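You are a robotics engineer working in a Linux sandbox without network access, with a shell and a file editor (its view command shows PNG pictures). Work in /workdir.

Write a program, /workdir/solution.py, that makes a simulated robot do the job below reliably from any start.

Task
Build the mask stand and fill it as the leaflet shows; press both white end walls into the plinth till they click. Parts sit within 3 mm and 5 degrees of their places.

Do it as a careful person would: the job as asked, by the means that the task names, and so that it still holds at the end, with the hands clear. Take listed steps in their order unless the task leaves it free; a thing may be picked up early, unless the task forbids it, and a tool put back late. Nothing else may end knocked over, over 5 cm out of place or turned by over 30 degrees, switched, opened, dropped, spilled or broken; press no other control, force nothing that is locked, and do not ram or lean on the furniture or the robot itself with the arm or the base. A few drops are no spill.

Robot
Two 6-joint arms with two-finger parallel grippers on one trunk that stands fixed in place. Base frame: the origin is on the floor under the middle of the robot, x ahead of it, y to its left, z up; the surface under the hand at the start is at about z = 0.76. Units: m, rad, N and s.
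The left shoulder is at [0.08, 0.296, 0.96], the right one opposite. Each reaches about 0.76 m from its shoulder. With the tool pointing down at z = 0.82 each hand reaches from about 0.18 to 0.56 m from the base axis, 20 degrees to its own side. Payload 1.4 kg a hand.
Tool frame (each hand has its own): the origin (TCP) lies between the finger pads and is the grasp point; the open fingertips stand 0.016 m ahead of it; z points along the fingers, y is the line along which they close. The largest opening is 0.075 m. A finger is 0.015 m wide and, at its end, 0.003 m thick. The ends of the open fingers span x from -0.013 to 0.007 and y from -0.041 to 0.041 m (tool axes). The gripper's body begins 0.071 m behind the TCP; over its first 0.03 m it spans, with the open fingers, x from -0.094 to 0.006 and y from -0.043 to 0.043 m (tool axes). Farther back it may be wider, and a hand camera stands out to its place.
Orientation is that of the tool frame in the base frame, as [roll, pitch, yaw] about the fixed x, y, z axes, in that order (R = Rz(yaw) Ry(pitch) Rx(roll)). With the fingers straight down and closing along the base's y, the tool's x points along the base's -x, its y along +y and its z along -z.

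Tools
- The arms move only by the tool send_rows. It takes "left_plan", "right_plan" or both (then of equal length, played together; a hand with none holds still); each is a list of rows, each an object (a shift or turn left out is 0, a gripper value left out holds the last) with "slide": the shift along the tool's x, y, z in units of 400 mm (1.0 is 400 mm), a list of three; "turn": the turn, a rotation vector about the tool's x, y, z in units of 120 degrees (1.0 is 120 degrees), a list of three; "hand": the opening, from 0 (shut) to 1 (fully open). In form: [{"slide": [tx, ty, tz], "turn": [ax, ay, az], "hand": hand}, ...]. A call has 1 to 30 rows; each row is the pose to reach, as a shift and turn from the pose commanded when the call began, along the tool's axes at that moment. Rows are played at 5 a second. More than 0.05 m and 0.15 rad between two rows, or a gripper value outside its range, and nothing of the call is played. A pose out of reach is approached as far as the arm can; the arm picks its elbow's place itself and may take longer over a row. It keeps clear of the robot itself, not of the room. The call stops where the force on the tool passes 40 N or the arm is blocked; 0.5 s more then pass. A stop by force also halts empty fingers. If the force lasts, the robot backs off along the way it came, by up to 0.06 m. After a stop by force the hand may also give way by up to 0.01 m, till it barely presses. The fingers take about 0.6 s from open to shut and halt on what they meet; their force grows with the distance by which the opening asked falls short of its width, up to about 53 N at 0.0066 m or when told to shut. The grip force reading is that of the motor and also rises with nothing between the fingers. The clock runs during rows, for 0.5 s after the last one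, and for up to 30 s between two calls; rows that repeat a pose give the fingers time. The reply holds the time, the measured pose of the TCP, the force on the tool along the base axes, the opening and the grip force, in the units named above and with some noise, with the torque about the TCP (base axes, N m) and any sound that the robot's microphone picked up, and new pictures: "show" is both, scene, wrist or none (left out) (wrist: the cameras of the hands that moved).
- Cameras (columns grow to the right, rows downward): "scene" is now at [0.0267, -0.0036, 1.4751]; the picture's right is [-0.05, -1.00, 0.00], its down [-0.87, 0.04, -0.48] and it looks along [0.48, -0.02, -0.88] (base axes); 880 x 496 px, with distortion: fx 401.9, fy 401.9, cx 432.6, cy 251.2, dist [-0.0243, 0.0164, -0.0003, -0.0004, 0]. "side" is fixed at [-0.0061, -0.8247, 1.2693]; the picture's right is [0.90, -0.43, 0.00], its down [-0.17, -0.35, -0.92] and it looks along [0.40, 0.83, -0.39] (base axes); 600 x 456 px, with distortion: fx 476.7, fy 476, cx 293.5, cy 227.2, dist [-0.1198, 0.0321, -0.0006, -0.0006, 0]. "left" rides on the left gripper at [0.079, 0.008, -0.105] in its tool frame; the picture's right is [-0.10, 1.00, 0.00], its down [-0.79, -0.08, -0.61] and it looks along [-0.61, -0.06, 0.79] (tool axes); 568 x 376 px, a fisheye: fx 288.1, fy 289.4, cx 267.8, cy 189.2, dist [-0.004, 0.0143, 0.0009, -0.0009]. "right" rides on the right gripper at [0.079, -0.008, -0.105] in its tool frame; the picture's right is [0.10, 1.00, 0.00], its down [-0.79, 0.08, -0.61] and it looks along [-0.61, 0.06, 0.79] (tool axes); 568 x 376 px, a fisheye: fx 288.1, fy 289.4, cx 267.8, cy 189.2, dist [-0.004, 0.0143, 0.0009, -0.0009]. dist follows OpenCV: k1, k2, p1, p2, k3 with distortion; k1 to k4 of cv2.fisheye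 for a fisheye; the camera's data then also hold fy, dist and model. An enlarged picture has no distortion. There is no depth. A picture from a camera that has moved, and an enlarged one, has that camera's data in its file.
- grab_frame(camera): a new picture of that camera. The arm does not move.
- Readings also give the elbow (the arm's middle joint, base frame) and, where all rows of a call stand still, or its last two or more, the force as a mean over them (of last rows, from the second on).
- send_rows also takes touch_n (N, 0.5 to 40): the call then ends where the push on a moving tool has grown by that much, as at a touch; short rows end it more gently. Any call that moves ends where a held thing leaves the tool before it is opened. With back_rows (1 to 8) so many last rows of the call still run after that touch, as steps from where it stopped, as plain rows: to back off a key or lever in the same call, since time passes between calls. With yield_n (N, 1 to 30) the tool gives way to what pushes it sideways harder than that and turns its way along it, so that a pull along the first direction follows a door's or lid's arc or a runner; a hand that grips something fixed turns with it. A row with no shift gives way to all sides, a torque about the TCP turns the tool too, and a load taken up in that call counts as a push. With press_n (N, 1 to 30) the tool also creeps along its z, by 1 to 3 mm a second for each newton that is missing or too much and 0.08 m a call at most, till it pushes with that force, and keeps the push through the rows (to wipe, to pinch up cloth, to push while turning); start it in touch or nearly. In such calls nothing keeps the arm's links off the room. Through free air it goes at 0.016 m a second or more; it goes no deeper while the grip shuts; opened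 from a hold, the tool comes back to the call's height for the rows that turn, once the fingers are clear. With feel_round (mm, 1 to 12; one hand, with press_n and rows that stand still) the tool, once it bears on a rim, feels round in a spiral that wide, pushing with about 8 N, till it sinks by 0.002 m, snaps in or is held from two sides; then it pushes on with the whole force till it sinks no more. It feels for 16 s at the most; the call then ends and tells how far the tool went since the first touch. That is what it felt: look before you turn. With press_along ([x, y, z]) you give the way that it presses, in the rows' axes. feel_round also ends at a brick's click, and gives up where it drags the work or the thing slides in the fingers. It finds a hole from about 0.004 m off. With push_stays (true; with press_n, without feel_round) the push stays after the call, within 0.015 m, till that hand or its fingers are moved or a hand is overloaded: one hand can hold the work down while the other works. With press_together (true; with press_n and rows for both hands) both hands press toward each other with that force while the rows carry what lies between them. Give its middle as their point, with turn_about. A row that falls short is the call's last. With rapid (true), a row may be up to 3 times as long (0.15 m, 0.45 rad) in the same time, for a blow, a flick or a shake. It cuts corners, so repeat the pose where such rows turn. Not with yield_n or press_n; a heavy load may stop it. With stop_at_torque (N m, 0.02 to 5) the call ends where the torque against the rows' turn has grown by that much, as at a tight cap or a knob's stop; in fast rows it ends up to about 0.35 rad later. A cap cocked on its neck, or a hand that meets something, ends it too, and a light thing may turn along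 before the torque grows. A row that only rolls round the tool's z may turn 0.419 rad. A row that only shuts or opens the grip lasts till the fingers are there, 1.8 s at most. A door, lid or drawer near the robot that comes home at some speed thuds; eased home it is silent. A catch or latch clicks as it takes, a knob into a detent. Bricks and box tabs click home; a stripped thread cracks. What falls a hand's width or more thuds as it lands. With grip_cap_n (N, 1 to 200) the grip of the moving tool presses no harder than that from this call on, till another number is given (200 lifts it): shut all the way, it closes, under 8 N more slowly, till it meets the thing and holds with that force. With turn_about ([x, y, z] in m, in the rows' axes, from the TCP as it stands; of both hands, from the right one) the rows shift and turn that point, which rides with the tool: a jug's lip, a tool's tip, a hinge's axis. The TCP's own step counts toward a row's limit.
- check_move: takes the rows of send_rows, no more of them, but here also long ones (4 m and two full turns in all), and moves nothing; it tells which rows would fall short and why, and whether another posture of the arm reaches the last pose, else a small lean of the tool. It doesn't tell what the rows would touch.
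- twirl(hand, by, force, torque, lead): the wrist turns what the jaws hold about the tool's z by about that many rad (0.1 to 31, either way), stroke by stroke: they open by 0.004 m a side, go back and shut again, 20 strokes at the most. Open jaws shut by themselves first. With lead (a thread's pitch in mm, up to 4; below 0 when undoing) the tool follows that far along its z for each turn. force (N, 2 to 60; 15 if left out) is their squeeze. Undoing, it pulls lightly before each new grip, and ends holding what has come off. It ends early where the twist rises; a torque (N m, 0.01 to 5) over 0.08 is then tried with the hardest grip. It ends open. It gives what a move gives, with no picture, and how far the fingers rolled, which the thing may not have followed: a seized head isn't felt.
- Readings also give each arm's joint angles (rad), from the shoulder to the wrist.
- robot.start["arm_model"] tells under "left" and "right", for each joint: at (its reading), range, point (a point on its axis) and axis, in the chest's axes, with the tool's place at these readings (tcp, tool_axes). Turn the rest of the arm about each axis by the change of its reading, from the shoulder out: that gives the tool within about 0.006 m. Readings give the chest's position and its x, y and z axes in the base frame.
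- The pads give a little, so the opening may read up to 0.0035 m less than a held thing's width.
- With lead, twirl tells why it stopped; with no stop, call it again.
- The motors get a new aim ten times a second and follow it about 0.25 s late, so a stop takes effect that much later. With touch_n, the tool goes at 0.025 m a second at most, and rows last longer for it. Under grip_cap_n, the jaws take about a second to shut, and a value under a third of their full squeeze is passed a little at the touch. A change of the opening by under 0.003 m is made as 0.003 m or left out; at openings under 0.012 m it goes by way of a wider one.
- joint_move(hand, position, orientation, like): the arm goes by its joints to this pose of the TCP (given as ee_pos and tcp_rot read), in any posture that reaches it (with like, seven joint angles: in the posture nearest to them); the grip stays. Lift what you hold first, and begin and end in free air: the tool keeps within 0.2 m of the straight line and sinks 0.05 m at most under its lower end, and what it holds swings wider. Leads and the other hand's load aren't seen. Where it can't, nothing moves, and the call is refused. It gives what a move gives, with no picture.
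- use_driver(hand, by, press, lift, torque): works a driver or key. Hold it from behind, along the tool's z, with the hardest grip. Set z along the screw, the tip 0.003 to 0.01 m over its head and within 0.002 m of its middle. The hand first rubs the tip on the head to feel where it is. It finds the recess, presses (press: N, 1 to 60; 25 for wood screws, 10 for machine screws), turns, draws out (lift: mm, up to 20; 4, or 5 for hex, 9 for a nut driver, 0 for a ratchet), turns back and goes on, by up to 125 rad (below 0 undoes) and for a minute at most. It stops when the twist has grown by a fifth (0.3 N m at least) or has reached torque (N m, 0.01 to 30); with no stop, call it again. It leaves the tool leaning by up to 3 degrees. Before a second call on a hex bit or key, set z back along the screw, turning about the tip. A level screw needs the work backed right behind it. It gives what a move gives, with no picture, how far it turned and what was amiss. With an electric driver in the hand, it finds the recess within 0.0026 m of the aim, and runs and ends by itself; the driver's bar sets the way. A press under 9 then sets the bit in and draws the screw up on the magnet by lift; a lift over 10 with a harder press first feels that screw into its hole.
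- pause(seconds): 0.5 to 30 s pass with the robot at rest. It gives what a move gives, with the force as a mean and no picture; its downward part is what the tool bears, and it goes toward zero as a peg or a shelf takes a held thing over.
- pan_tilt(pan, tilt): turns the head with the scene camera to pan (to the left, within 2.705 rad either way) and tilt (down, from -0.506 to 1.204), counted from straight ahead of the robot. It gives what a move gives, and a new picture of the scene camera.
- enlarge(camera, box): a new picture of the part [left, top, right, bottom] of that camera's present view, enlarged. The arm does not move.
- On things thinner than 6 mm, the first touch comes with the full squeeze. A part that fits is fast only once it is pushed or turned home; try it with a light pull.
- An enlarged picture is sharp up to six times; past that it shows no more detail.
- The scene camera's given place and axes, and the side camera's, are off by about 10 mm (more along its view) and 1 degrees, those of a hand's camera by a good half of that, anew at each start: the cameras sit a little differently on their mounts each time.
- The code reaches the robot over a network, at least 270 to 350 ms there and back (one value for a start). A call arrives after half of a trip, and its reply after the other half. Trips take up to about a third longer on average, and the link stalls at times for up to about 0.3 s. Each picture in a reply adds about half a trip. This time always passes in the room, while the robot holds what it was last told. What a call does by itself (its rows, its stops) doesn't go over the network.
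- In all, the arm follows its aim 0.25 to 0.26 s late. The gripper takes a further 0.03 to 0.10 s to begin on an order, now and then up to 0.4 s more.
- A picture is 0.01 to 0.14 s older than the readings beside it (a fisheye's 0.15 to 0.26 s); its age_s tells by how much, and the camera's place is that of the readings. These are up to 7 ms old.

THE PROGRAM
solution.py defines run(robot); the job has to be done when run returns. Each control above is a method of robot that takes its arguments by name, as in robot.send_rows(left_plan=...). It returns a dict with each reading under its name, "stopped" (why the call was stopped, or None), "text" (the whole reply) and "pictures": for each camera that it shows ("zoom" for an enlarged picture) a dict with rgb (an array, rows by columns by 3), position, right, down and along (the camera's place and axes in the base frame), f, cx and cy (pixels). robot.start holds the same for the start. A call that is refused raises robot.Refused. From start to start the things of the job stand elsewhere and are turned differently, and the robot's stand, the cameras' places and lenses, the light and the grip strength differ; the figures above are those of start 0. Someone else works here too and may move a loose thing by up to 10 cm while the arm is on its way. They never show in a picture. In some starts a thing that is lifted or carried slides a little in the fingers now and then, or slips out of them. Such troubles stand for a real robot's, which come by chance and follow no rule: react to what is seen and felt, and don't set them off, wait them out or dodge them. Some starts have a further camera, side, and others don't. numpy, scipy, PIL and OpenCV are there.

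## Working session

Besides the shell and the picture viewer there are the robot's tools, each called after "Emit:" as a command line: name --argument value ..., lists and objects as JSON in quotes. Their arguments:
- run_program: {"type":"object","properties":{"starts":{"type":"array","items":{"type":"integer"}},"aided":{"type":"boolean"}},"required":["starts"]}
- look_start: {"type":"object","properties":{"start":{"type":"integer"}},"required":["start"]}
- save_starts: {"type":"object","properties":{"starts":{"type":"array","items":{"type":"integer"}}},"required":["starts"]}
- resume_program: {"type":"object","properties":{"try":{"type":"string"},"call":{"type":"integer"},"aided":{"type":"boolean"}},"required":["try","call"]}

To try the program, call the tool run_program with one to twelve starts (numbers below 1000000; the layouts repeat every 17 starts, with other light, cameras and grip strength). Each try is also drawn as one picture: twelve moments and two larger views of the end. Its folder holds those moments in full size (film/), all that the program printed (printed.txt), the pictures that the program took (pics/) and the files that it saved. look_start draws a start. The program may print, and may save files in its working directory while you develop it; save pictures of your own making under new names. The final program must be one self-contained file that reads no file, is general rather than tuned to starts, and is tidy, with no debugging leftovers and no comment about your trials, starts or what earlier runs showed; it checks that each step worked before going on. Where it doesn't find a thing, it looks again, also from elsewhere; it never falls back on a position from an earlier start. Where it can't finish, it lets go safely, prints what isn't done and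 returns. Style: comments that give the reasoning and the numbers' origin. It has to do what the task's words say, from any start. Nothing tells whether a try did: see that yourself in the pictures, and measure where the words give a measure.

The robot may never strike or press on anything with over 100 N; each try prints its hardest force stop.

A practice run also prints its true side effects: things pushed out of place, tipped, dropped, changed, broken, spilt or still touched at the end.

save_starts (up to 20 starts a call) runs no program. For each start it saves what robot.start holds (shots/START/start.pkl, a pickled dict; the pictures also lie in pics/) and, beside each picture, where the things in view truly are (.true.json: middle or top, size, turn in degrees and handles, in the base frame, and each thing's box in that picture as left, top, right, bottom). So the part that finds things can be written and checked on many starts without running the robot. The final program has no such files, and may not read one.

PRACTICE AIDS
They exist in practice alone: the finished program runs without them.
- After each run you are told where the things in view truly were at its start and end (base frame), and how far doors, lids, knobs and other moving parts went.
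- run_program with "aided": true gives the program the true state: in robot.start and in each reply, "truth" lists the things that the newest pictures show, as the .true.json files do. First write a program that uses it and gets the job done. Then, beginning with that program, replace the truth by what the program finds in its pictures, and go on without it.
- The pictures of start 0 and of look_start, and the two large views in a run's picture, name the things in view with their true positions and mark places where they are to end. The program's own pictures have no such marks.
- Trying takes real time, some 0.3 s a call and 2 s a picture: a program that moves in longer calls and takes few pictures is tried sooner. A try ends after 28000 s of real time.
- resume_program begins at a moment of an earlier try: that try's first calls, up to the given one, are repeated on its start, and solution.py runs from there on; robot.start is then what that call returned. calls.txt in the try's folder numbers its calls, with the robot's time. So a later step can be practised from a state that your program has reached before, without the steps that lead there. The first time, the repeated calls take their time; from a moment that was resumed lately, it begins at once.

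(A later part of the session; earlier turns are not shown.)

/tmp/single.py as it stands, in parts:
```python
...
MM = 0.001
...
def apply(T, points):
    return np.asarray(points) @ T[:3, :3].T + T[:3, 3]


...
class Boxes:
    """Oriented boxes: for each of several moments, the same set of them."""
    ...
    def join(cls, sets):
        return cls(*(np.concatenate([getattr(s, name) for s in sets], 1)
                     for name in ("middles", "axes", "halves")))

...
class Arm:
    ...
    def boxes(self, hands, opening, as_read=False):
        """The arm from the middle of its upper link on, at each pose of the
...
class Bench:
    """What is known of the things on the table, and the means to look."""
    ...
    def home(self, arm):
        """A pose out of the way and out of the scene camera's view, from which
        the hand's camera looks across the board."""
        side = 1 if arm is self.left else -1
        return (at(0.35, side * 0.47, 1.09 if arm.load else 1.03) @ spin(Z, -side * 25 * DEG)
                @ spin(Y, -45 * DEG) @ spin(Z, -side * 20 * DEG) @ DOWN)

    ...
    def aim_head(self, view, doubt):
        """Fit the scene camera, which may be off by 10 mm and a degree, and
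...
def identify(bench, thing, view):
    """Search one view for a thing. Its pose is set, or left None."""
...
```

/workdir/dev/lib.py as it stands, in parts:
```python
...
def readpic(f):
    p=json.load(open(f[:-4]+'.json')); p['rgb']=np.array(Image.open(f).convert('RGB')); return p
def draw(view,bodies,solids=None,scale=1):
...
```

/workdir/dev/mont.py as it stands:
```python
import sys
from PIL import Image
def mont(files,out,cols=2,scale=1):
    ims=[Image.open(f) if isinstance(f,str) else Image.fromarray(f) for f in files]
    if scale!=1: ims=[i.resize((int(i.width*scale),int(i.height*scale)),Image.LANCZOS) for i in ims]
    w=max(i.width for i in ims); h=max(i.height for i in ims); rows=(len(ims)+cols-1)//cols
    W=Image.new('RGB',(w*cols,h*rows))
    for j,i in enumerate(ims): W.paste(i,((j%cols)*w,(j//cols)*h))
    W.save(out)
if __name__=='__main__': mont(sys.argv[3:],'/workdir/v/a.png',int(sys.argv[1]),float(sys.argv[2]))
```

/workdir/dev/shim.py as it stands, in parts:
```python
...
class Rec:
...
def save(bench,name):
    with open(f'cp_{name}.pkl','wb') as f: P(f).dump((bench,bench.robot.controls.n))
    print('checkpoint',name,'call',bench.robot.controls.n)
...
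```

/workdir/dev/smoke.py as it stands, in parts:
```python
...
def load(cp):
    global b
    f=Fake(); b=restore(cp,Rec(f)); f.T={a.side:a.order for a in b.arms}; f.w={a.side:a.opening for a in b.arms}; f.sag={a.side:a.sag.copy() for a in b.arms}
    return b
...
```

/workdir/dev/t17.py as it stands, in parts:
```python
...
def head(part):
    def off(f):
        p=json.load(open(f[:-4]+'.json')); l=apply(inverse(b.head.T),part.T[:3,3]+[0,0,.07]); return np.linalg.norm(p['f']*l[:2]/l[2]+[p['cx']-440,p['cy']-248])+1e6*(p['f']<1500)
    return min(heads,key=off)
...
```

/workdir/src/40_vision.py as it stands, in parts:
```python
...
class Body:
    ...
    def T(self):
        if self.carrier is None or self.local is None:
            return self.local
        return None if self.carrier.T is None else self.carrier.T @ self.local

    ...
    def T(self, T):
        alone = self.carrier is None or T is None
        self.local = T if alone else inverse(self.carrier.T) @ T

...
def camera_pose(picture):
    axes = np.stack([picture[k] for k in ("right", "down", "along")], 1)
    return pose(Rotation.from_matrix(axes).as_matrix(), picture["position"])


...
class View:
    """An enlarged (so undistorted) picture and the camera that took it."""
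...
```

Emit:
run_program --starts '[300,301,302,303,304,305,306,307,308,309,310,311]'

```text
start 300: the program ran to its end; ended at 1741 s after 706 calls; force stops 0; side effects: none; picture: runs/069_start300/film.png
truly, at the start (base frame, m): green panel middle [0.4, 0.167, 0.794], turned -90.0 degrees; orange panel middle [0.455, 0.167, 0.8], turned -90.0 degrees; blue panel middle [0.51, 0.167, 0.806], turned -90.0 degrees; yellow mask bundle middle [0.576, 0.219, 0.813], turned 97.0 degrees; blue mask bundle middle [0.637, 0.165, 0.817], turned -90.0 degrees; header rail middle [0.697, -0.185, 0.773], turned 106.0 degrees; grooved end wall middle [0.455, -0.26, 0.836], turned -90.0 degrees; grooved end wall middle [0.455, -0.345, 0.836], turned -90.0 degrees; mask stand plinth middle [0.475, -0.08, 0.782], turned -90.0 degrees; grey parts board middle [0.515, -0.07, 0.773], turned -90.0 degrees; wet wipe pack middle [0.434, 0.438, 0.785], turned -40.0 degrees; travel wipe sachet middle [0.453, 0.488, 0.815], turned -78.0 degrees
truly, at the end (base frame, m): green panel middle [0.428, -0.08, 0.816], turned -90.0 degrees; orange panel middle [0.474, -0.079, 0.822], turned -90.0 degrees; blue panel middle [0.522, -0.08, 0.828], turned -90.0 degrees; yellow mask bundle middle [0.451, -0.08, 0.835], turned 90.0 degrees; blue mask bundle middle [0.499, -0.079, 0.839], turned -89.0 degrees; header rail middle [0.475, -0.079, 0.911], turned -90.0 degrees; grooved end wall middle [0.475, 0.018, 0.844], turned -90.0 degrees; grooved end wall middle [0.474, -0.178, 0.844], turned -90.0 degrees; travel wipe sachet middle [0.453, 0.488, 0.815], turned -78.0 degrees; wet wipe pack middle [0.434, 0.438, 0.785], turned -40.0 degrees; wet wipe pack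 middle [0.514, 0.509, 0.785], turned -37.0 degrees; travel wipe sachet middle [0.383, 0.616, 0.766], turned -126.0 degrees; travel wipe sachet middle [0.403, 0.647, 0.778], turned -114.0 degrees; wet wipe pack middle [0.602, 0.459, 0.836], turned -7.0 degrees; wet wipe pack middle [0.597, 0.598, 0.834], turned -165.0 degrees; wet wipe pack middle [0.564, 0.606, 0.785], turned -33.0 degrees
truly, parts that move: kitchen scale tare button slides from 0 (shut) to 2 (open) mm: -0 at the start, -0 to -0 on the way, -0 at the end

start 301: the program ran to its end; ended at 1572 s after 629 calls; force stops 0; side effects: none; picture: runs/069_start301/film.png
truly, at the start (base frame, m): green panel middle [0.3, 0.217, 0.794], turned -90.0 degrees; orange panel middle [0.355, 0.217, 0.8], turned -90.0 degrees; blue panel middle [0.41, 0.217, 0.806], turned -90.0 degrees; yellow mask bundle middle [0.612, 0.021, 0.784], turned -91.0 degrees; blue mask bundle middle [0.499, 0.218, 0.817], turned -111.0 degrees; header rail middle [0.607, -0.221, 0.766], turned 85.0 degrees; grooved end wall middle [0.355, -0.21, 0.836], turned -90.0 degrees; grooved end wall middle [0.355, -0.295, 0.836], turned -90.0 degrees; wet wipe pack middle [0.334, 0.488, 0.785], turned -40.0 degrees; mask stand plinth middle [0.375, -0.03, 0.782], turned -90.0 degrees; grey parts board middle [0.415, -0.02, 0.773], turned -90.0 degrees; travel wipe sachet middle [0.353, 0.538, 0.815], turned -78.0 degrees; kitchen scale tare button middle [0.554, -0.555, 0.779], slid to -0.0 (shut 0.0, open 0.002); wet wipe pack middle [0.502, 0.509, 0.836], turned -7.0 degrees; wet wipe pack middle [0.414, 0.559, 0.785], turned -37.0 degrees; kitchen scale middle [0.64, -0.5, 0.769], turned -90.0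 degrees
truly, at the end (base frame, m): green panel middle [0.328, -0.03, 0.816], turned -90.0 degrees; orange panel middle [0.375, -0.03, 0.822], turned -90.0 degrees; blue panel middle [0.422, -0.03, 0.828], turned -90.0 degrees; yellow mask bundle middle [0.351, -0.03, 0.835], turned -90.0 degrees; blue mask bundle middle [0.397, -0.031, 0.839], turned 90.0 degrees; header rail middle [0.374, -0.03, 0.911], turned 90.0 degrees; grooved end wall middle [0.374, 0.068, 0.844], turned -90.0 degrees; grooved end wall middle [0.374, -0.128, 0.844], turned -90.0 degrees; travel wipe sachet middle [0.353, 0.538, 0.815], turned -78.0 degrees; wet wipe pack middle [0.334, 0.488, 0.785], turned -40.0 degrees; wet wipe pack middle [0.502, 0.509, 0.836], turned -7.0 degrees; wet wipe pack middle [0.414, 0.559, 0.785], turned -37.0 degrees; wet wipe pack middle [0.592, 0.565, 0.876], turned -88.0 degrees; wet wipe pack middle [0.497, 0.648, 0.834], turned -165.0 degrees; wet wipe pack middle [0.464, 0.656, 0.785], turned -33.0 degrees; kitchen scale tare button middle [0.554, -0.555, 0.779], slid to -0.0 (shut 0.0, open 0.002)
truly, parts that move: kitchen scale tare button slides from 0 (shut) to 2 (open) mm: -0 at the start, -0 to -0 on the way, -0 at the end

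start 302: the program ran to its end; ended at 1433 s after 585 calls; force stops 0; side effects: none; picture: runs/069_start302/film.png
truly, at the start (base frame, m): green panel middle [0.25, 0.267, 0.794], turned -90.0 degrees; orange panel middle [0.305, 0.267, 0.8], turned -90.0 degrees; blue panel middle [0.36, 0.267, 0.806], turned -90.0 degrees; yellow mask bundle middle [0.447, 0.244, 0.813], turned 69.0 degrees; blue mask bundle middle [0.57, 0.271, 0.79], turned 87.0 degrees; header rail middle [0.413, -0.248, 0.793], turned 92.0 degrees; grooved end wall middle [0.305, -0.16, 0.836], turned -90.0 degrees; grooved end wall middle [0.305, -0.245, 0.836], turned -90.0 degrees; mask stand plinth middle [0.325, 0.02, 0.782], turned -90.0 degrees; grey parts board middle [0.365, 0.03, 0.773], turned -90.0 degrees; wet wipe pack middle [0.284, 0.538, 0.785], turned -40.0 degrees; wet wipe pack middle [0.452, 0.559, 0.836], turned -7.0 degrees; travel wipe sachet middle [0.303, 0.588, 0.815], turned -78.0 degrees; wet wipe pack middle [0.558, 0.512, 0.785], turned -4.0 degrees; wet wipe pack middle [0.364, 0.609, 0.785], turned -37.0 degrees; wet wipe pack middle [0.542, 0.615, 0.876], turned -88.0 degrees
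truly, at the end (base frame, m): green panel middle [0.277, 0.019, 0.816], turned -90.0 degrees; orange panel middle [0.324, 0.02, 0.822], turned -90.0 degrees; blue panel middle [0.371, 0.02, 0.828], turned -90.0 degrees; yellow mask bundle middle [0.301, 0.02, 0.835], turned -90.0 degrees; blue mask bundle middle [0.347, 0.02, 0.839], turned 90.0 degrees; header rail middle [0.324, 0.02, 0.911], turned 90.0 degrees; grooved end wall middle [0.324, 0.118, 0.844], turned -90.0 degrees; grooved end wall middle [0.324, -0.078, 0.844], turned -90.0 degrees; wet wipe pack middle [0.452, 0.559, 0.836], turned -7.0 degrees; travel wipe sachet middle [0.303, 0.588, 0.815], turned -78.0 degrees; wet wipe pack middle [0.284, 0.538, 0.785], turned -40.0 degrees; wet wipe pack middle [0.364, 0.609, 0.785], turned -37.0 degrees; wet wipe pack middle [0.542, 0.615, 0.876], turned -88.0 degrees; kitchen scale tare button middle [0.504, -0.505, 0.779], slid to -0.0 (shut 0.0, open 0.002); wet wipe pack middle [0.447, 0.698, 0.834], turned -165.0 degrees; wet wipe pack middle [0.558, 0.512, 0.785], turned -4.0 degrees
truly, parts that move: kitchen scale tare button slides from 0 (shut) to 2 (open) mm: -0 at the start, -0 to -0 on the way, -0 at the end

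start 303: the program ran to its end; ended at 1161 s after 485 calls; force stops 0; side effects: none; picture: runs/069_start303/film.png
truly, at the start (base frame, m): green panel middle [0.25, 0.218, 0.794], turned -90.0 degrees; orange panel middle [0.305, 0.217, 0.8], turned -90.0 degrees; blue panel middle [0.36, 0.217, 0.806], turned -90.0 degrees; yellow mask bundle middle [0.5, 0.268, 0.813], turned 83.0 degrees; blue mask bundle middle [0.489, 0.08, 0.817], turned 75.0 degrees; header rail middle [0.409, -0.333, 0.793], turned -85.0 degrees; grooved end wall middle [0.305, -0.21, 0.836], turned -90.0 degrees; grooved end wall middle [0.333, -0.294, 0.836], turned -89.0 degrees; mask stand plinth middle [0.325, -0.03, 0.782], turned -90.0 degrees; grey parts board middle [0.365, -0.02, 0.773], turned -90.0 degrees; wet wipe pack middle [0.284, 0.488, 0.785], turned -40.0 degrees; wet wipe pack middle [0.452, 0.509, 0.836], turned -7.0 degrees; travel wipe sachet middle [0.303, 0.538, 0.815], turned -78.0 degrees; wet wipe pack middle [0.558, 0.462, 0.785], turned -4.0 degrees
truly, at the end (base frame, m): green panel middle [0.278, -0.031, 0.816], turned -90.0 degrees; orange panel middle [0.325, -0.031, 0.822], turned -90.0 degrees; blue panel middle [0.372, -0.03, 0.828], turned -90.0 degrees; yellow mask bundle middle [0.301, -0.03, 0.835], turned -90.0 degrees; blue mask bundle middle [0.348, -0.03, 0.839], turned 90.0 degrees; header rail middle [0.325, -0.03, 0.911], turned 90.0 degrees; grooved end wall middle [0.325, 0.068, 0.844], turned -90.0 degrees; grooved end wall middle [0.325, -0.128, 0.844], turned -90.0 degrees; wet wipe pack middle [0.452, 0.509, 0.836], turned -7.0 degrees; travel wipe sachet middle [0.303, 0.538, 0.815], turned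 -78.0 degrees; wet wipe pack middle [0.284, 0.488, 0.785], turned -40.0 degrees; wet wipe pack middle [0.364, 0.559, 0.785], turned -37.0 degrees; wet wipe pack middle [0.542, 0.565, 0.876], turned -87.0 degrees; wet wipe pack middle [0.447, 0.648, 0.834], turned -165.0 degrees; kitchen scale tare button middle [0.504, -0.555, 0.779], slid to -0.0 (shut 0.0, open 0.002); wet wipe pack middle [0.414, 0.656, 0.785], turned -33.0 degrees
truly, parts that move: kitchen scale tare button slides from 0 (shut) to 2 (open) mm: -0 at the start, -0 to -0 on the way, -0 at the end

start 304: the program ran to its end; ended at 1604 s after 655 calls; force stops 0; side effects: none; picture: runs/069_start304/film.png
truly, at the start (base frame, m): green panel middle [0.4, 0.317, 0.794], turned -90.0 degrees; orange panel middle [0.455, 0.317, 0.8], turned -90.0 degrees; blue panel middle [0.51, 0.317, 0.806], turned -90.0 degrees; yellow mask bundle middle [0.708, 0.13, 0.789], turned -90.0 degrees; blue mask bundle middle [0.654, 0.405, 0.817], turned -85.0 degrees; header rail middle [0.535, -0.258, 0.793], turned -14.0 degrees; grooved end wall middle [0.455, -0.11, 0.836], turned -90.0 degrees; grooved end wall middle [0.455, -0.195, 0.836], turned -90.0 degrees; wet wipe pack middle [0.434, 0.588, 0.785], turned -40.0 degrees; travel wipe sachet middle [0.453, 0.638, 0.815], turned -78.0 degrees; travel wipe sachet middle [0.383, 0.766, 0.766], turned -126.0 degrees; wet wipe pack middle [0.514, 0.659, 0.785], turned -37.0 degrees; travel wipe sachet middle [0.403, 0.797, 0.778], turned -114.0 degrees; kitchen scale tare button middle [0.654, -0.455, 0.779], slid to -0.0 (shut 0.0, open 0.002); packing card middle [0.6, -0.61, 0.76], turned -86.0 degrees; wet wipe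 pack middle [0.602, 0.609, 0.836], turned -7.0 degrees
truly, at the end (base frame, m): green panel middle [0.427, 0.07, 0.816], turned -90.0 degrees; orange panel middle [0.474, 0.07, 0.822], turned -90.0 degrees; blue panel middle [0.521, 0.07, 0.828], turned -90.0 degrees; yellow mask bundle middle [0.45, 0.07, 0.835], turned -90.0 degrees; blue mask bundle middle [0.498, 0.07, 0.839], turned 90.0 degrees; header rail middle [0.474, 0.07, 0.911], turned 90.0 degrees; grooved end wall middle [0.474, 0.168, 0.844], turned -90.0 degrees; grooved end wall middle [0.474, -0.028, 0.844], turned -90.0 degrees; wet wipe pack middle [0.434, 0.588, 0.785], turned -40.0 degrees; travel wipe sachet middle [0.453, 0.638, 0.815], turned -78.0 degrees; wet wipe pack middle [0.514, 0.659, 0.785], turned -37.0 degrees; wet wipe pack middle [0.602, 0.609, 0.836], turned -7.0 degrees; travel wipe sachet middle [0.383, 0.766, 0.766], turned -126.0 degrees; kitchen scale tare button middle [0.654, -0.455, 0.779], slid to -0.0 (shut 0.0, open 0.002); packing card middle [0.6, -0.61, 0.76], turned -86.0 degrees; travel wipe sachet middle [0.403, 0.797, 0.778], turned -114.0 degrees
truly, parts that move: kitchen scale tare button slides from 0 (shut) to 2 (open) mm: -0 at the start, -0 to -0 on the way, -0 at the end

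start 305: the program ran to its end; ended at 1582 s after 649 calls; force stops 0; side effects: none; picture: runs/069_start305/film.png
truly, at the start (base frame, m): green panel middle [0.25, 0.317, 0.794], turned -90.0 degrees; orange panel middle [0.305, 0.317, 0.8], turned -90.0 degrees; blue panel middle [0.36, 0.318, 0.806], turned -90.0 degrees; yellow mask bundle middle [0.423, 0.315, 0.813], turned -90.0 degrees; blue mask bundle middle [0.589, 0.372, 0.782], turned -114.0 degrees; header rail middle [0.562, -0.151, 0.766], turned 82.0 degrees; grooved end wall middle [0.305, -0.11, 0.836], turned -90.0 degrees; grooved end wall middle [0.305, -0.195, 0.836], turned -90.0 degrees; kitchen scale tare button middle [0.504, -0.455, 0.779], slid to -0.0 (shut 0.0, open 0.002); kitchen scale middle [0.59, -0.4, 0.769], turned -90.0 degrees; wet wipe pack middle [0.284, 0.588, 0.785], turned -40.0 degrees; wet wipe pack middle [0.452, 0.609, 0.836], turned -7.0 degrees; travel wipe sachet middle [0.303, 0.638, 0.815], turned -78.0 degrees; wet wipe pack middle [0.364, 0.659, 0.785], turned -37.0 degrees; packing card middle [0.45, -0.61, 0.76], turned -86.0 degrees; wet wipe pack middle [0.558, 0.562, 0.785], turned -4.0 degrees
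truly, at the end (base frame, m): green panel middle [0.278, 0.07, 0.816], turned -90.0 degrees; orange panel middle [0.325, 0.07, 0.822], turned -90.0 degrees; blue panel middle [0.372, 0.07, 0.828], turned -90.0 degrees; yellow mask bundle middle [0.301, 0.071, 0.835], turned 90.0 degrees; blue mask bundle middle [0.348, 0.07, 0.839], turned 91.0 degrees; header rail middle [0.325, 0.07, 0.911], turned -90.0 degrees; grooved end wall middle [0.324, 0.168, 0.844], turned -90.0 degrees; grooved end wall middle [0.325, -0.028, 0.844], turned -90.0 degrees; wet wipe pack middle [0.452, 0.609, 0.836], turned -7.0 degrees; travel wipe sachet middle [0.303, 0.638, 0.815], turned -78.0 degrees; wet wipe pack middle [0.284, 0.588, 0.785], turned -40.0 degrees; kitchen scale tare button middle [0.504, -0.455, 0.779], slid to -0.0 (shut 0.0, open 0.002); wet wipe pack middle [0.364, 0.659, 0.785], turned -37.0 degrees; wet wipe pack middle [0.542, 0.665, 0.876], turned -87.0 degrees; packing card middle [0.45, -0.61, 0.76], turned -86.0 degrees; wet wipe pack middle [0.558, 0.562, 0.785], turned -4.0 degrees
truly, parts that move: kitchen scale tare button slides from 0 (shut) to 2 (open) mm: -0 at the start, -0 to -0 on the way, -0 at the end

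start 306: the program ran to its end; ended at 1431 s after 585 calls; force stops 0; side effects: none; picture: runs/069_start306/film.png
truly, at the start (base frame, m): green panel middle [0.25, 0.218, 0.794], turned -90.0 degrees; orange panel middle [0.305, 0.217, 0.8], turned -90.0 degrees; blue panel middle [0.36, 0.217, 0.806], turned -90.0 degrees; yellow mask bundle middle [0.453, 0.19, 0.813], turned -103.0 degrees; blue mask bundle middle [0.566, 0.182, 0.776], turned -90.0 degrees; header rail middle [0.511, -0.326, 0.793], turned -16.0 degrees; grooved end wall middle [0.305, -0.21, 0.836], turned -90.0 degrees; grooved end wall middle [0.321, -0.294, 0.836], turned -87.0 degrees; mask stand plinth middle [0.325, -0.03, 0.782], turned -90.0 degrees; grey parts board middle [0.365, -0.02, 0.773], turned -90.0 degrees; wet wipe pack middle [0.284, 0.488, 0.785], turned -40.0 degrees; wet wipe pack middle [0.452, 0.509, 0.836], turned -7.0 degrees; travel wipe sachet middle [0.303, 0.538, 0.815], turned -78.0 degrees; wet wipe pack middle [0.364, 0.559, 0.785], turned -37.0 degrees; wet wipe pack middle [0.558, 0.462, 0.785], turned -4.0 degrees; wet wipe pack middle [0.542, 0.565, 0.876], turned -88.0 degrees
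truly, at the end (base frame, m): green panel middle [0.277, -0.031, 0.816], turned -90.0 degrees; orange panel middle [0.325, -0.031, 0.822], turned -90.0 degrees; blue panel middle [0.371, -0.031, 0.828], turned -90.0 degrees; yellow mask bundle middle [0.3, -0.031, 0.835], turned -90.0 degrees; blue mask bundle middle [0.348, -0.031, 0.839], turned -90.0 degrees; header rail middle [0.324, -0.031, 0.911], turned 90.0 degrees; grooved end wall middle [0.324, 0.067, 0.844], turned -90.0 degrees; grooved end wall middle [0.324, -0.129, 0.844], turned -90.0 degrees; wet wipe pack middle [0.452, 0.509, 0.836], turned -7.0 degrees; travel wipe sachet middle [0.303, 0.538, 0.815], turned -78.0 degrees; wet wipe pack middle [0.284, 0.488, 0.785], turned -40.0 degrees; wet wipe pack middle [0.364, 0.559, 0.785], turned -37.0 degrees; wet wipe pack middle [0.542, 0.565, 0.876], turned -88.0 degrees; wet wipe pack middle [0.447, 0.648, 0.834], turned -165.0 degrees; kitchen scale tare button middle [0.504, -0.555, 0.779], slid to -0.0 (shut 0.0, open 0.002); wet wipe pack middle [0.414, 0.656, 0.785], turned -33.0 degrees
truly, parts that move: kitchen scale tare button slides from 0 (shut) to 2 (open) mm: -0 at the start, -0 to -0 on the way, -0 at the end

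start 307: the program ran to its end; ended at 1466 s after 597 calls; force stops 0; side effects: none; picture: runs/069_start307/film.png
truly, at the start (base frame, m): green panel middle [0.3, 0.217, 0.794], turned -90.0 degrees; orange panel middle [0.355, 0.218, 0.8], turned -90.0 degrees; blue panel middle [0.41, 0.218, 0.806], turned -90.0 degrees; yellow mask bundle middle [0.477, 0.263, 0.813], turned -106.0 degrees; blue mask bundle middle [0.546, 0.246, 0.817], turned 93.0 degrees; header rail middle [0.526, -0.02, 0.793], turned -120.0 degrees; grooved end wall middle [0.355, -0.21, 0.836], turned -90.0 degrees; grooved end wall middle [0.355, -0.295, 0.836], turned -90.0 degrees; mask stand plinth middle [0.375, -0.03, 0.782], turned -90.0 degrees; grey parts board middle [0.415, -0.02, 0.773], turned -90.0 degrees; wet wipe pack middle [0.334, 0.488, 0.785], turned -40.0 degrees; travel wipe sachet middle [0.353, 0.538, 0.815], turned -78.0 degrees
truly, at the end (base frame, m): green panel middle [0.328, -0.031, 0.816], turned -90.0 degrees; orange panel middle [0.374, -0.031, 0.822], turned -90.0 degrees; blue panel middle [0.422, -0.03, 0.828], turned -90.0 degrees; yellow mask bundle middle [0.352, -0.03, 0.835], turned 89.0 degrees; blue mask bundle middle [0.397, -0.031, 0.839], turned -91.0 degrees; header rail middle [0.375, -0.031, 0.911], turned -90.0 degrees; grooved end wall middle [0.375, 0.067, 0.844], turned -90.0 degrees; grooved end wall middle [0.374, -0.129, 0.844], turned -90.0 degrees; travel wipe sachet middle [0.353, 0.538, 0.815], turned -78.0 degrees; wet wipe pack middle [0.334, 0.488, 0.785], turned -40.0 degrees; wet wipe pack middle [0.502, 0.509, 0.836], turned -7.0 degrees; wet wipe pack middle [0.414, 0.559, 0.785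], turned -37.0 degrees; wet wipe pack middle [0.497, 0.648, 0.834], turned -165.0 degrees; wet wipe pack middle [0.592, 0.565, 0.876], turned -87.0 degrees; wet wipe pack middle [0.464, 0.656, 0.785], turned -33.0 degrees; travel wipe sachet middle [0.283, 0.666, 0.766], turned -126.0 degrees
truly, parts that move: kitchen scale tare button slides from 0 (shut) to 2 (open) mm: -0 at the start, -0 to -0 on the way, -0 at the end

start 308: the program ran to its end; ended at 1691 s after 666 calls; force stops 0; side effects: none; picture: runs/069_start308/film.png
truly, at the start (base frame, m): green panel middle [0.35, 0.267, 0.794], turned -90.0 degrees; orange panel middle [0.405, 0.267, 0.8], turned -90.0 degrees; blue panel middle [0.46, 0.267, 0.806], turned -90.0 degrees; yellow mask bundle middle [0.617, 0.044, 0.813], turned 60.0 degrees; blue mask bundle middle [0.603, 0.323, 0.817], turned -112.0 degrees; header rail middle [0.509, -0.284, 0.793], turned -179.0 degrees; grooved end wall middle [0.405, -0.16, 0.836], turned -90.0 degrees; grooved end wall middle [0.405, -0.245, 0.836], turned -90.0 degrees; wet wipe pack middle [0.384, 0.538, 0.785], turned -40.0 degrees; travel wipe sachet middle [0.403, 0.588, 0.815], turned -78.0 degrees; mask stand plinth middle [0.425, 0.02, 0.782], turned -90.0 degrees; wet wipe pack middle [0.552, 0.559, 0.836], turned -7.0 degrees; kitchen scale tare button middle [0.604, -0.505, 0.779], slid to -0.0 (shut 0.0, open 0.002); grey parts board middle [0.465, 0.03, 0.773], turned -90.0 degrees; wet wipe pack middle [0.464, 0.609, 0.785], turned -37.0 degrees; packing card middle [0.55, -0.66, 0.76], turned -86.0 degrees
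truly, at the end (base frame, m): green panel middle [0.375, 0.019, 0.816], turned -89.0 degrees; orange panel middle [0.422, 0.021, 0.822], turned -89.0 degrees; blue panel middle [0.47, 0.02, 0.828], turned -89.0 degrees; yellow mask bundle middle [0.398, 0.019, 0.835], turned 91.0 degrees; blue mask bundle middle [0.446, 0.021, 0.839], turned 90.0 degrees; header rail middle [0.509, -0.284, 0.793], turned -179.0 degrees; grooved end wall middle [0.421, 0.118, 0.844], turned -89.0 degrees; grooved end wall middle [0.424, -0.078, 0.844], turned -89.0 degrees; travel wipe sachet middle [0.403, 0.588, 0.815], turned -78.0 degrees; wet wipe pack middle [0.384, 0.538, 0.785], turned -40.0 degrees; wet wipe pack middle [0.552, 0.559, 0.836], turned -7.0 degrees; wet wipe pack middle [0.464, 0.609, 0.785], turned -37.0 degrees; wet wipe pack middle [0.642, 0.615, 0.876], turned -87.0 degrees; wet wipe pack middle [0.547, 0.698, 0.834], turned -165.0 degrees; kitchen scale tare button middle [0.604, -0.505, 0.779], slid to -0.0 (shut 0.0, open 0.002); travel wipe sachet middle [0.333, 0.716, 0.766], turned -126.0 degrees
truly, parts that move: kitchen scale tare button slides from 0 (shut) to 2 (open) mm: -0 at the start, -0 to -0 on the way, -0 at the end
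Not finished: no hand can take the header rail to its place.
Not done: the header rail is not in its place.

start 309: the program ran to its end; ended at 1481 s after 588 calls; force stops 0; side effects: none; picture: runs/069_start309/film.png
truly, at the start (base frame, m): green panel middle [0.3, 0.267, 0.794], turned -90.0 degrees; orange panel middle [0.355, 0.267, 0.8], turned -90.0 degrees; blue panel middle [0.41, 0.267, 0.806], turned -90.0 degrees; yellow mask bundle middle [0.495, 0.056, 0.813], turned 75.0 degrees; blue mask bundle middle [0.558, 0.324, 0.817], turned -98.0 degrees; header rail middle [0.606, -0.063, 0.766], turned 85.0 degrees; grooved end wall middle [0.355, -0.16, 0.836], turned -90.0 degrees; grooved end wall middle [0.355, -0.245, 0.836], turned -90.0 degrees; mask stand plinth middle [0.375, 0.02, 0.782], turned -90.0 degrees; grey parts board middle [0.415, 0.03, 0.773], turned -90.0 degrees; wet wipe pack middle [0.334, 0.538, 0.785], turned -40.0 degrees; travel wipe sachet middle [0.353, 0.588, 0.815], turned -78.0 degrees; wet wipe pack middle [0.502, 0.559, 0.836], turned -7.0 degrees; wet wipe pack middle [0.414, 0.609, 0.785], turned -37.0 degrees
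truly, at the end (base frame, m): green panel middle [0.325, 0.02, 0.816], turned -90.0 degrees; orange panel middle [0.372, 0.02, 0.822], turned -90.0 degrees; blue panel middle [0.42, 0.019, 0.828], turned -90.0 degrees; yellow mask bundle middle [0.35, 0.019, 0.835], turned 90.0 degrees; blue mask bundle middle [0.396, 0.018, 0.839], turned 90.0 degrees; header rail middle [0.372, 0.02, 0.911], turned 89.0 degrees; grooved end wall middle [0.373, 0.117, 0.844], turned -91.0 degrees; grooved end wall middle [0.372, -0.079, 0.844], turned -91.0 degrees; travel wipe sachet middle [0.353, 0.588, 0.815], turned -78.0 degrees; wet wipe pack middle [0.334, 0.538, 0.785], turned -40.0 degrees; wet wipe pack middle [0.502, 0.559, 0.836], turned -7.0 degrees; wet wipe pack middle [0.414, 0.609, 0.785], turned -37.0 degrees; wet wipe pack middle [0.592, 0.615, 0.876], turned -87.0 degrees; kitchen scale tare button middle [0.554, -0.505, 0.779], slid to -0.0 (shut 0.0, open 0.002); wet wipe pack middle [0.497, 0.698, 0.834], turned -165.0 degrees; wet wipe pack middle [0.464, 0.706, 0.785], turned -33.0 degrees
truly, parts that move: kitchen scale tare button slides from 0 (shut) to 2 (open) mm: -0 at the start, -0 to -0 on the way, -0 at the end

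start 310: the program ran to its end; ended at 1474 s after 586 calls; force stops 0; side effects: none; picture: runs/069_start310/film.png
truly, at the start (base frame, m): green panel middle [0.4, 0.267, 0.794], turned -90.0 degrees; orange panel middle [0.455, 0.267, 0.8], turned -90.0 degrees; blue panel middle [0.51, 0.267, 0.806], turned -90.0 degrees; yellow mask bundle middle [0.573, 0.265, 0.813], turned -90.0 degrees; blue mask bundle middle [0.653, 0.167, 0.817], turned 68.0 degrees; header rail middle [0.361, -0.144, 0.793], turned 91.0 degrees; grooved end wall middle [0.455, -0.16, 0.836], turned -90.0 degrees; grooved end wall middle [0.455, -0.245, 0.836], turned -90.0 degrees; wet wipe pack middle [0.434, 0.538, 0.785], turned -40.0 degrees; mask stand plinth middle [0.475, 0.02, 0.782], turned -90.0 degrees; travel wipe sachet middle [0.453, 0.588, 0.815], turned -78.0 degrees; grey parts board middle [0.515, 0.03, 0.773], turned -90.0 degrees; travel wipe sachet middle [0.383, 0.716, 0.766], turned -126.0 degrees; travel wipe sachet middle [0.403, 0.747, 0.778], turned -114.0 degrees; wet wipe pack middle [0.514, 0.609, 0.785], turned -37.0 degrees; wet wipe pack middle [0.602, 0.559, 0.836], turned -7.0 degrees
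truly, at the end (base frame, m): green panel middle [0.424, 0.02, 0.816], turned -89.0 degrees; orange panel middle [0.471, 0.02, 0.822], turned -89.0 degrees; blue panel middle [0.518, 0.021, 0.828], turned -90.0 degrees; yellow mask bundle middle [0.447, 0.02, 0.835], turned -89.0 degrees; blue mask bundle middle [0.495, 0.02, 0.839], turned -90.0 degrees; header rail middle [0.471, 0.021, 0.911], turned 91.0 degrees; grooved end wall middle [0.47, 0.119, 0.844], turned -90.0 degrees; grooved end wall middle [0.472, -0.077, 0.844], turned -89.0 degrees; travel wipe sachet middle [0.453, 0.588, 0.815], turned -78.0 degrees; wet wipe pack middle [0.434, 0.538, 0.785], turned -40.0 degrees; wet wipe pack middle [0.514, 0.609, 0.785], turned -37.0 degrees; wet wipe pack middle [0.602, 0.559, 0.836], turned -7.0 degrees; travel wipe sachet middle [0.383, 0.716, 0.766], turned -126.0 degrees; travel wipe sachet middle [0.403, 0.747, 0.778], turned -114.0 degrees; kitchen scale tare button middle [0.654, -0.505, 0.779], slid to -0.0 (shut 0.0, open 0.002); wet wipe pack middle [0.597, 0.698, 0.834], turned -165.0 degrees
truly, parts that move: kitchen scale tare button slides from 0 (shut) to 2 (open) mm: -0 at the start, -0 to -0 on the way, -0 at the end

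start 311: the program ran to its end; ended at 1845 s after 733 calls; force stops 0; side effects: none; picture: runs/069_start311/film.png
truly, at the start (base frame, m): green panel middle [0.3, 0.217, 0.794], turned -90.0 degrees; orange panel middle [0.355, 0.217, 0.8], turned -90.0 degrees; blue panel middle [0.41, 0.217, 0.806], turned -90.0 degrees; yellow mask bundle middle [0.473, 0.215, 0.813], turned -90.0 degrees; blue mask bundle middle [0.62, 0.171, 0.782], turned -102.0 degrees; header rail middle [0.52, -0.23, 0.793], turned -90.0 degrees; grooved end wall middle [0.355, -0.21, 0.836], turned -90.0 degrees; grooved end wall middle [0.355, -0.295, 0.836], turned -90.0 degrees; mask stand plinth middle [0.375, -0.03, 0.782], turned -90.0 degrees; travel wipe sachet middle [0.353, 0.538, 0.815], turned -78.0 degrees; grey parts board middle [0.415, -0.02, 0.773], turned -90.0 degrees; wet wipe pack middle [0.334, 0.488, 0.785], turned -40.0 degrees; wet wipe pack middle [0.414, 0.559, 0.785], turned -37.0 degrees; travel wipe sachet middle [0.283, 0.666, 0.766], turned -126.0 degrees; travel wipe sachet middle [0.303, 0.697, 0.778], turned -114.0 degrees; wet wipe pack middle [0.502, 0.509, 0.836], turned -7.0 degrees
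truly, at the end (base frame, m): green panel middle [0.328, -0.03, 0.816], turned -90.0 degrees; orange panel middle [0.375, -0.03, 0.822], turned -90.0 degrees; blue panel middle [0.421, -0.03, 0.828], turned -90.0 degrees; yellow mask bundle middle [0.351, -0.029, 0.835], turned -90.0 degrees; blue mask bundle middle [0.397, -0.029, 0.839], turned 90.0 degrees; header rail middle [0.374, -0.03, 0.911], turned 90.0 degrees; grooved end wall middle [0.375, 0.068, 0.844], turned -90.0 degrees; grooved end wall middle [0.374, -0.128, 0.844], turned -90.0 degrees; travel wipe sachet middle [0.353, 0.538, 0.815], turned -78.0 degrees; wet wipe pack middle [0.502, 0.509, 0.836], turned -7.0 degrees; wet wipe pack middle [0.334, 0.488, 0.785], turned -40.0 degrees; wet wipe pack middle [0.414, 0.559, 0.785], turned -37.0 degrees; wet wipe pack middle [0.592, 0.565, 0.876], turned -88.0 degrees; wet wipe pack middle [0.497, 0.648, 0.834], turned -165.0 degrees; kitchen scale tare button middle [0.554, -0.555, 0.779], slid to -0.0 (shut 0.0, open 0.002); wet wipe pack middle [0.464, 0.656, 0.785], turned -33.0 degrees
truly, parts that move: kitchen scale tare button slides from 0 (shut) to 2 (open) mm: -0 at the start, -0 to -0 on the way, -0 at the end
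```

```bash
cd /workdir/runs/069_start308; ls | head; cat printed.txt; ls pics | wc -l; tail -50 calls.txt | cut -c1-170
```

```text
calls.txt
film
film.png
pics
printed.txt
solution.py
Not finished: no hand can take the header rail to its place.
Not done: the header rail is not in its place.
584
617 1603.6 s send_rows
618 1605.4 s send_rows
619 1605.9 s enlarge
620 1606.5 s enlarge
621 1610.9 s send_rows
622 1611.3 s enlarge
623 1619.0 s send_rows
624 1622.7 s send_rows
625 1623.1 s enlarge
626 1623.7 s enlarge
627 1626.0 s enlarge
628 1628.5 s pause
629 1630.3 s send_rows
630 1632.2 s pause
631 1634.1 s send_rows
632 1634.5 s enlarge
633 1637.1 s pause
634 1638.9 s send_rows
635 1640.7 s pause
636 1642.5 s send_rows
637 1642.9 s enlarge
638 1645.5 s pause
639 1647.0 s send_rows
640 1648.9 s pause
641 1650.6 s send_rows
642 1651.0 s enlarge
643 1653.6 s pause
644 1655.3 s send_rows
645 1657.3 s pause
646 1658.8 s send_rows
647 1659.2 s enlarge
648 1661.8 s pause
649 1663.4 s send_rows
650 1665.3 s pause
651 1666.8 s send_rows
652 1667.2 s enlarge
653 1669.8 s pause
654 1671.3 s send_rows
655 1673.2 s pause
656 1674.7 s send_rows
657 1675.1 s enlarge
658 1677.7 s pause
659 1679.2 s send_rows
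660 1681.1 s pause
661 1682.6 s send_rows
662 1683.1 s enlarge
663 1685.7 s pause
664 1687.1 s send_rows
665 1689.1 s pause
666 1690.6 s send_rows
```

View /workdir/runs/069_start308/film.png

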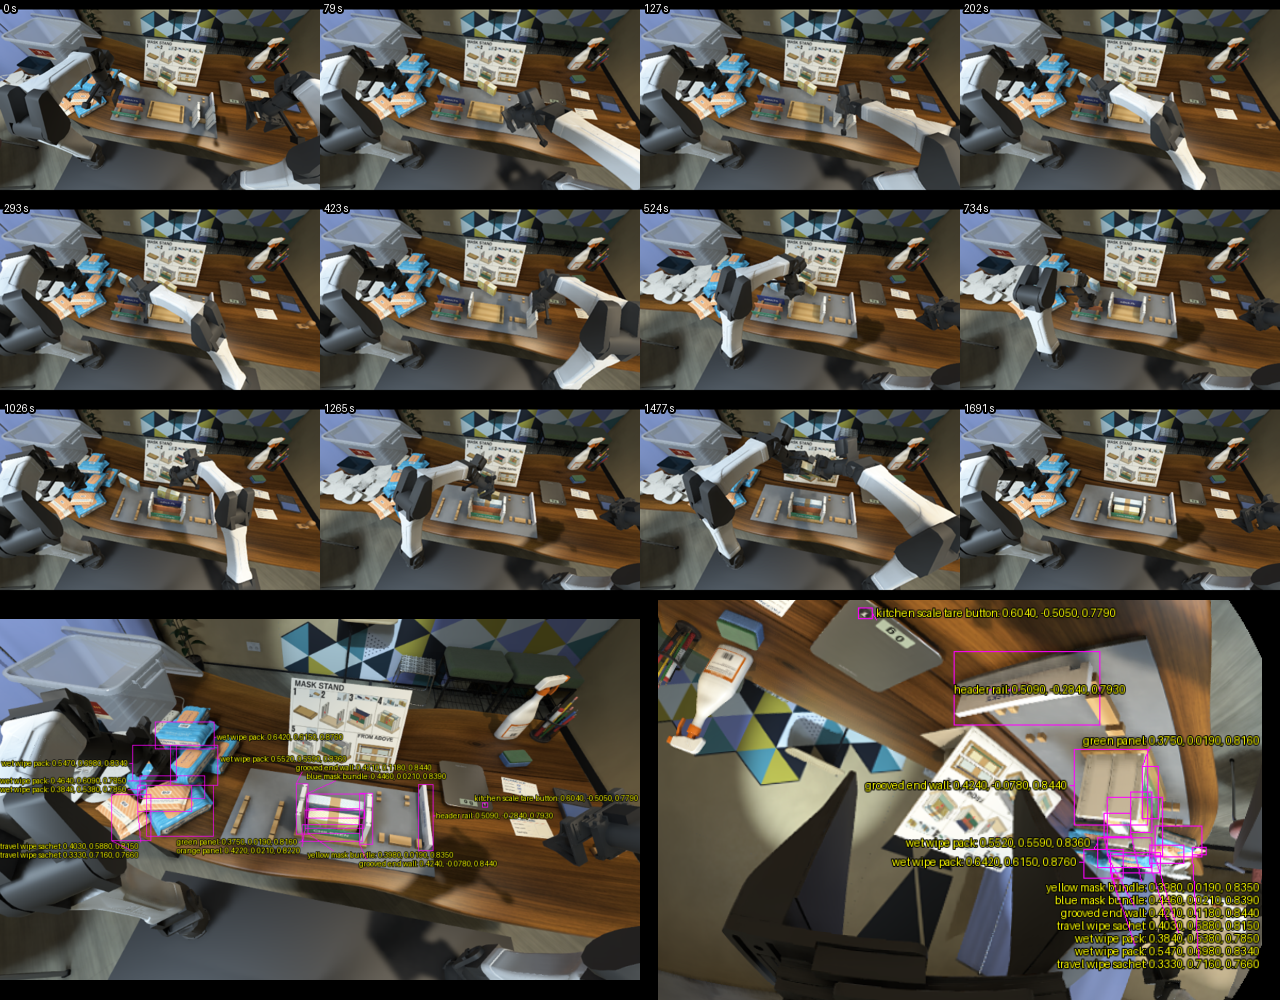

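```bash
cd /workdir; cat dev/lib.py; ls runs/069_start308/pics | head -20; ls runs/069_start308/pics | tail -8; head -20 runs/069_start308/calls.txt; ls dev
```

```text
import pickle,glob,json,sys,os,time
from PIL import Image
def load(*names):
    for f in sorted(glob.glob('/workdir/src/*.py')):
        if not names or os.path.basename(f)[:2] in names: exec(compile(open(f).read(),f,'exec'),globals())
def campose(p): return pose(Rotation.from_matrix(np.stack([p['right'],p['down'],p['along']],1)).as_matrix(),p['position'])
def readpic(f):
    p=json.load(open(f[:-4]+'.json')); p['rgb']=np.array(Image.open(f).convert('RGB')); return p
def draw(view,bodies,solids=None,scale=1):
    im=cv2.resize(view.rgb.astype(np.uint8),None,fx=scale,fy=scale,interpolation=cv2.INTER_CUBIC)
    placed=[(b.shape,b.T) for b in (solids or bodies)]
    for b in bodies:
        m=Marks(view,b,placed)
        if not len(m): continue
        o,s=m.edges(3); sure=match(o,s,np.zeros(len(m)),1.0)[1]
        for p,k in zip(m.pixels,sure):
            cv2.circle(im,tuple((((p+0.5)*scale-0.5)*16).astype(int)),int(14),(0,255,0) if k>0.4 else (255,0,0),-1,cv2.LINE_AA,4)
    return im
from mont import mont
000_left.json
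000_left.png
000_right.json
000_right.png
000_scene.json
000_scene.png
000_side.json
000_side.png
007_zoom.json
007_zoom.png
008_zoom.json
008_zoom.png
013_zoom.json
013_zoom.png
014_zoom.json
014_zoom.png
021_zoom.json
021_zoom.png
022_zoom.json
022_zoom.png
702_zoom.json
702_zoom.png
707_zoom.json
707_zoom.png
712_zoom.json
712_zoom.png
717_zoom.json
717_zoom.png
1 0.9 s joint_move
2 7.1 s send_rows
3 8.2 s joint_move
4 14.3 s send_rows
5 14.8 s enlarge
6 21.2 s enlarge
7 58.2 s send_rows
8 59.5 s send_rows
9 60.0 s enlarge
10 61.6 s enlarge
11 69.6 s send_rows
12 71.7 s send_rows
13 78.9 s send_rows
14 80.5 s send_rows
15 80.9 s enlarge
16 82.4 s enlarge
17 90.4 s send_rows
18 91.9 s send_rows
19 92.3 s enlarge
20 96.8 s enlarge
__pycache__
base.py
bias.pkl
build.py
bundles.py
camsA.pkl
camsB.pkl
cands.pkl
dumps.py
e1.py
e2.py
e3.py
e90.py
e91.py
ed.py
ev.sh
far.py
flow.py
layouts.py
lg.sh
lib.py
lint.py
mont.py
press.py
press2.py
press3.py
resume.txt
s1.py
s2.py
s3.py
s4.py
s5.py
s6.py
seg.sh
shim.py
single_v1.py
single_v2.py
smoke.py
stand.py
t1.py
t10.py
t11.py
t12.py
t13.py
t14.py
t15.py
t16.py
t17.py
t18.py
t19.py
t2.py
t20.py
t21.py
t22.py
t23.py
t24.py
t25.py
t26.py
t27.py
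t28.py
t29.py
t3.py
t30.py
t31.py
t32.py
t4.py
t40.py
t41.py
t42.py
t43.py
t44.py
t45.py
t46.py
t47.py
t48.py
t49.py
t5.py
t50.py
t51.py
t52.py
t53.py
t54.py
t55.py
t56.out
t56.py
t57.py
t58.py
t59.py
t6.py
t60.out
t60.py
t61.py
t62.py
t63.py
t64.py
t65.py
t66.py
t67.py
t68.py
t69.py
t7.py
t70.py
t71.py
t72.py
t73.py
t74.py
t75.py
t8.py
t80.py
t81.py
t82.py
t83.pkl
t83.py
t84.py
t85.py
t86.py
t87.py
t88.py
t9.py
tr.sh
truthgrips.pkl
walls.py
walls2.py
x1.py
x2.py
x3.py
x4.py
x5.py
```

```bash
cd /workdir/dev; cat > t92.py <<'E'
from shim import *
import sys
run='/workdir/runs/069_start308/pics/'
class R: start=pickle.load(open('/workdir/shots/0/start.pkl','rb')); Refused=Exception
b=Bench(Rec(R()))
def mk(f):
    p=readpic(run+f); v=View(p,b.head); v.blockers=Boxes.join([a.boxes(b.home(a),.075) for a in b.arms]); return p,v
p,v=mk('007_zoom.png'); b.head.T=camera_pose(p)
print(identify(b,b.plinth,v),identify(b,b.board,v),identify(b,b.leaflet,v))
p,v=mk('008_zoom.png'); b.aim_head(v,.3)
for part in b.search_order: identify(b,part,v)
b.aim_head(v,.2)
for t in b.things: print(t.name,apply(t.T,t.shape.middle)/MM,t.T[:3,1],t.T[:3,2])
p2,v2=mk('717_zoom.png')
Image.fromarray(np.vstack([draw(v,b.things),draw(v2,[b.rail,b.board,b.blocks,b.leaflet])])).save('/workdir/v/a.png')
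pickle.dump({t.name:t.T for t in b.things},open('t92.pkl','wb'))
E
python3 t92.py
```

```text
cand plinth 112 0.76 78 0.96 [402.72  32.95 770.5 ] 1.00
cand board 358 0.81 187 0.69 [455.09  44.18 770.49] 1.00
cand leaflet 115 0.89 173 0.74 [705.13  49.86 760.03] 0.91
cand leaflet 115 0.76 38 0.79 [739.31  57.82 759.97] 0.91
cand leaflet 115 0.80 88 0.73 [738.27  38.45 760.  ] 0.91
True True True
cand blue panel 62 0.77 73 0.66 [444.54 280.93 770.49] 1.00
cand blue panel 59 0.61 29 0.33 [445.46 239.72 770.49] 1.00
cand blue panel 52 0.94 37 0.80 [485.15 298.85 775.54] 0.84
cand blue panel 66 0.80 35 0.59 [445.39 283.53 838.85] -0.98
cand blue panel 54 0.89 35 0.79 [450.08 306.22 830.73] -0.84
cand orange panel 60 0.97 76 0.93 [389.14 279.24 770.5 ] 1.00
cand orange panel 92 0.89 38 0.19 [212.84 296.02 760.01] 0.99
cand orange panel 98 0.74 34 0.49 [217.18  99.44 802.33] -0.49
cand orange panel 97 0.75 27 0.46 [231.2   93.14 761.59] 0.58
cand orange panel 81 0.43 21 0.90 [421.39 289.52 772.2 ] 0.53
cand green panel 57 0.96 49 0.51 [334.07 278.14 770.48] 1.00
cand green panel 56 0.95 43 0.54 [340.55 279.89 770.51] 0.99
cand green panel 59 0.80 28 0.43 [333.13 317.13 770.51] 1.00
cand green panel 58 0.78 35 0.39 [334.98 243.81 770.47] 1.00
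cand green panel 75 0.93 21 0.67 [334.71 277.77 814.72] -0.90
cand left wall 120 0.81 90 0.98 [ 398.28 -147.98  770.49] 1.00
cand left wall 136 0.80 89 0.97 [ 400.2  -232.5   770.48] 1.00
cand left wall 74 0.64 13 0.68 [727.78 261.23 767.66] -0.01
cand left wall 106 0.38 2 0.54 [697.77 121.11 766.36] 0.01
cand left wall 74 0.50 -4 0.75 [750.17 -66.44 767.21] -0.00
cand left wall 131 0.73 14 0.40 [ 693.29 -136.52  766.95] 0.12
cand right wall 136 0.80 87 0.97 [ 400.23 -232.51  770.48] 1.00
cand right wall 71 0.79 64 0.91 [ 760.47 -166.03  760.03] 0.99
cand right wall 82 0.77 55 0.91 [ 740.71 -163.21  760.07] 0.99
cand right wall 128 0.75 14 0.40 [ 695.2  -142.7   765.59] 0.02
cand right wall 116 0.40 -37 0.23 [679.29  85.84 765.95] 0.01
cand right wall 97 0.54 -1 0.51 [738.98 160.93 768.17] -0.02
cand right wall 99 0.46 11 0.52 [697.73 131.68 767.85] -0.01
cand yellow bundle 87 0.92 56 0.71 [606.99  61.05 770.42] 1.00
cand yellow bundle 81 0.89 60 0.70 [607.35  61.13 770.38] 1.00
cand yellow bundle 52 0.56 13 0.87 [676.24  53.57 769.5 ] 0.81
cand yellow bundle 101 0.53 -12 0.43 [574.5   80.71 798.64] 0.55
cand yellow bundle 92 0.35 -5 0.50 [576.34  56.24 787.4 ] 0.51
cand blue bundle 85 0.95 53 0.62 [585.35 340.32 770.51] 1.00
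cand blue bundle 104 0.58 48 0.84 [575.84 328.89 781.71] 0.99
cand blue bundle 50 0.66 12 0.64 [607.7  367.14 843.5 ] -0.81
cand blue bundle 57 0.53 1 0.58 [678.33 400.99 768.92] 0.81
cand blue bundle 58 0.64 3 0.50 [648.07 327.65 769.18] 0.82
cand blue bundle 108 0.41 -31 0.43 [639.89 319.73 786.18] 0.18
cand header rail 29 0.93 28 0.94 [ 813.49 -171.33  760.01] 1.00
cand header rail 42 0.95 35 0.59 [ 505.72 -269.46  770.52] 1.00
cand header rail 26 0.88 30 0.91 [ 832.55 -174.38  759.98] 1.00
cand header rail 42 0.74 23 0.81 [ 533.76 -268.54  770.5 ] 1.00
cand header rail 47 0.87 15 0.86 [ 811.46 -135.81  765.93] 0.13
cand header rail 71 0.83 8 0.27 [651.73 257.61 800.05] -0.81
cand header rail 61 0.66 21 0.78 [ 748.1  -170.24  772.84] -0.16
cand header rail 29 0.86 9 0.85 [720.69 142.57 766.15] -0.01
board [454.37  43.89 765.26] [-0.02  1.    0.  ] [-0. -0.  1.]
blocks [448.15  63.75 778.51] [-0.02  1.    0.  ] [-0. -0.  1.]
plinth [414.76  32.41 781.51] [-0.02  1.   -0.  ] [-0.  0.  1.]
leaflet [766.8   55.15 894.53] [-0.04  1.   -0.  ] [0.41 0.02 0.91]
left wall [ 398.39 -148.22  835.49] [1.   0.02 0.  ] [-0. -0.  1.]
right wall [ 400.33 -233.07  835.49] [1.   0.02 0.  ] [-0.   -0.01  1.  ]
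blue panel [444.42 280.95 805.5 ] [-0.02  1.   -0.  ] [-0.  0.  1.]
orange panel [389.04 279.2  799.51] [-0.02  1.    0.  ] [-0. -0.  1.]
green panel [333.84 277.85 793.5 ] [-0.02  1.   -0.  ] [-0. -0.  1.]
yellow bundle [607.24  60.92 813.  ] [ 0.48  0.88 -0.  ] [ 0.01 -0.    1.  ]
blue bundle [586.61 340.29 816.49] [ 0.35  0.94 -0.  ] [ 0.01 -0.    1.  ]Traceback (most recent call last):
  File "/workdir/dev/t92.py", line 15, in <module>
    Image.fromarray(np.vstack([draw(v,b.things),draw(v2,[b.rail,b.board,b.blocks,b.leaflet])])).save('/workdir/v/a.png')
                                                ~~~~^^^^^^^^^^^^^^^^^^^^^^^^^^^^^^^^^^^^^^^^
  File "/workdir/dev/lib.py", line 13, in draw
    m=Marks(view,b,placed)
  File "/workdir/src/40_vision.py", line 118, in __init__
    eye = apply(inverse(T), view.camera.T[:3, 3])
                ~~~~~~~^^^
  File "/workdir/src/10_geometry.py", line 49, in inverse
    return pose(T[:3, :3].T, -T[:3, :3].T @ T[:3, 3])
                ~^^^^^^^^
TypeError: 'NoneType' object is not subscriptable
```

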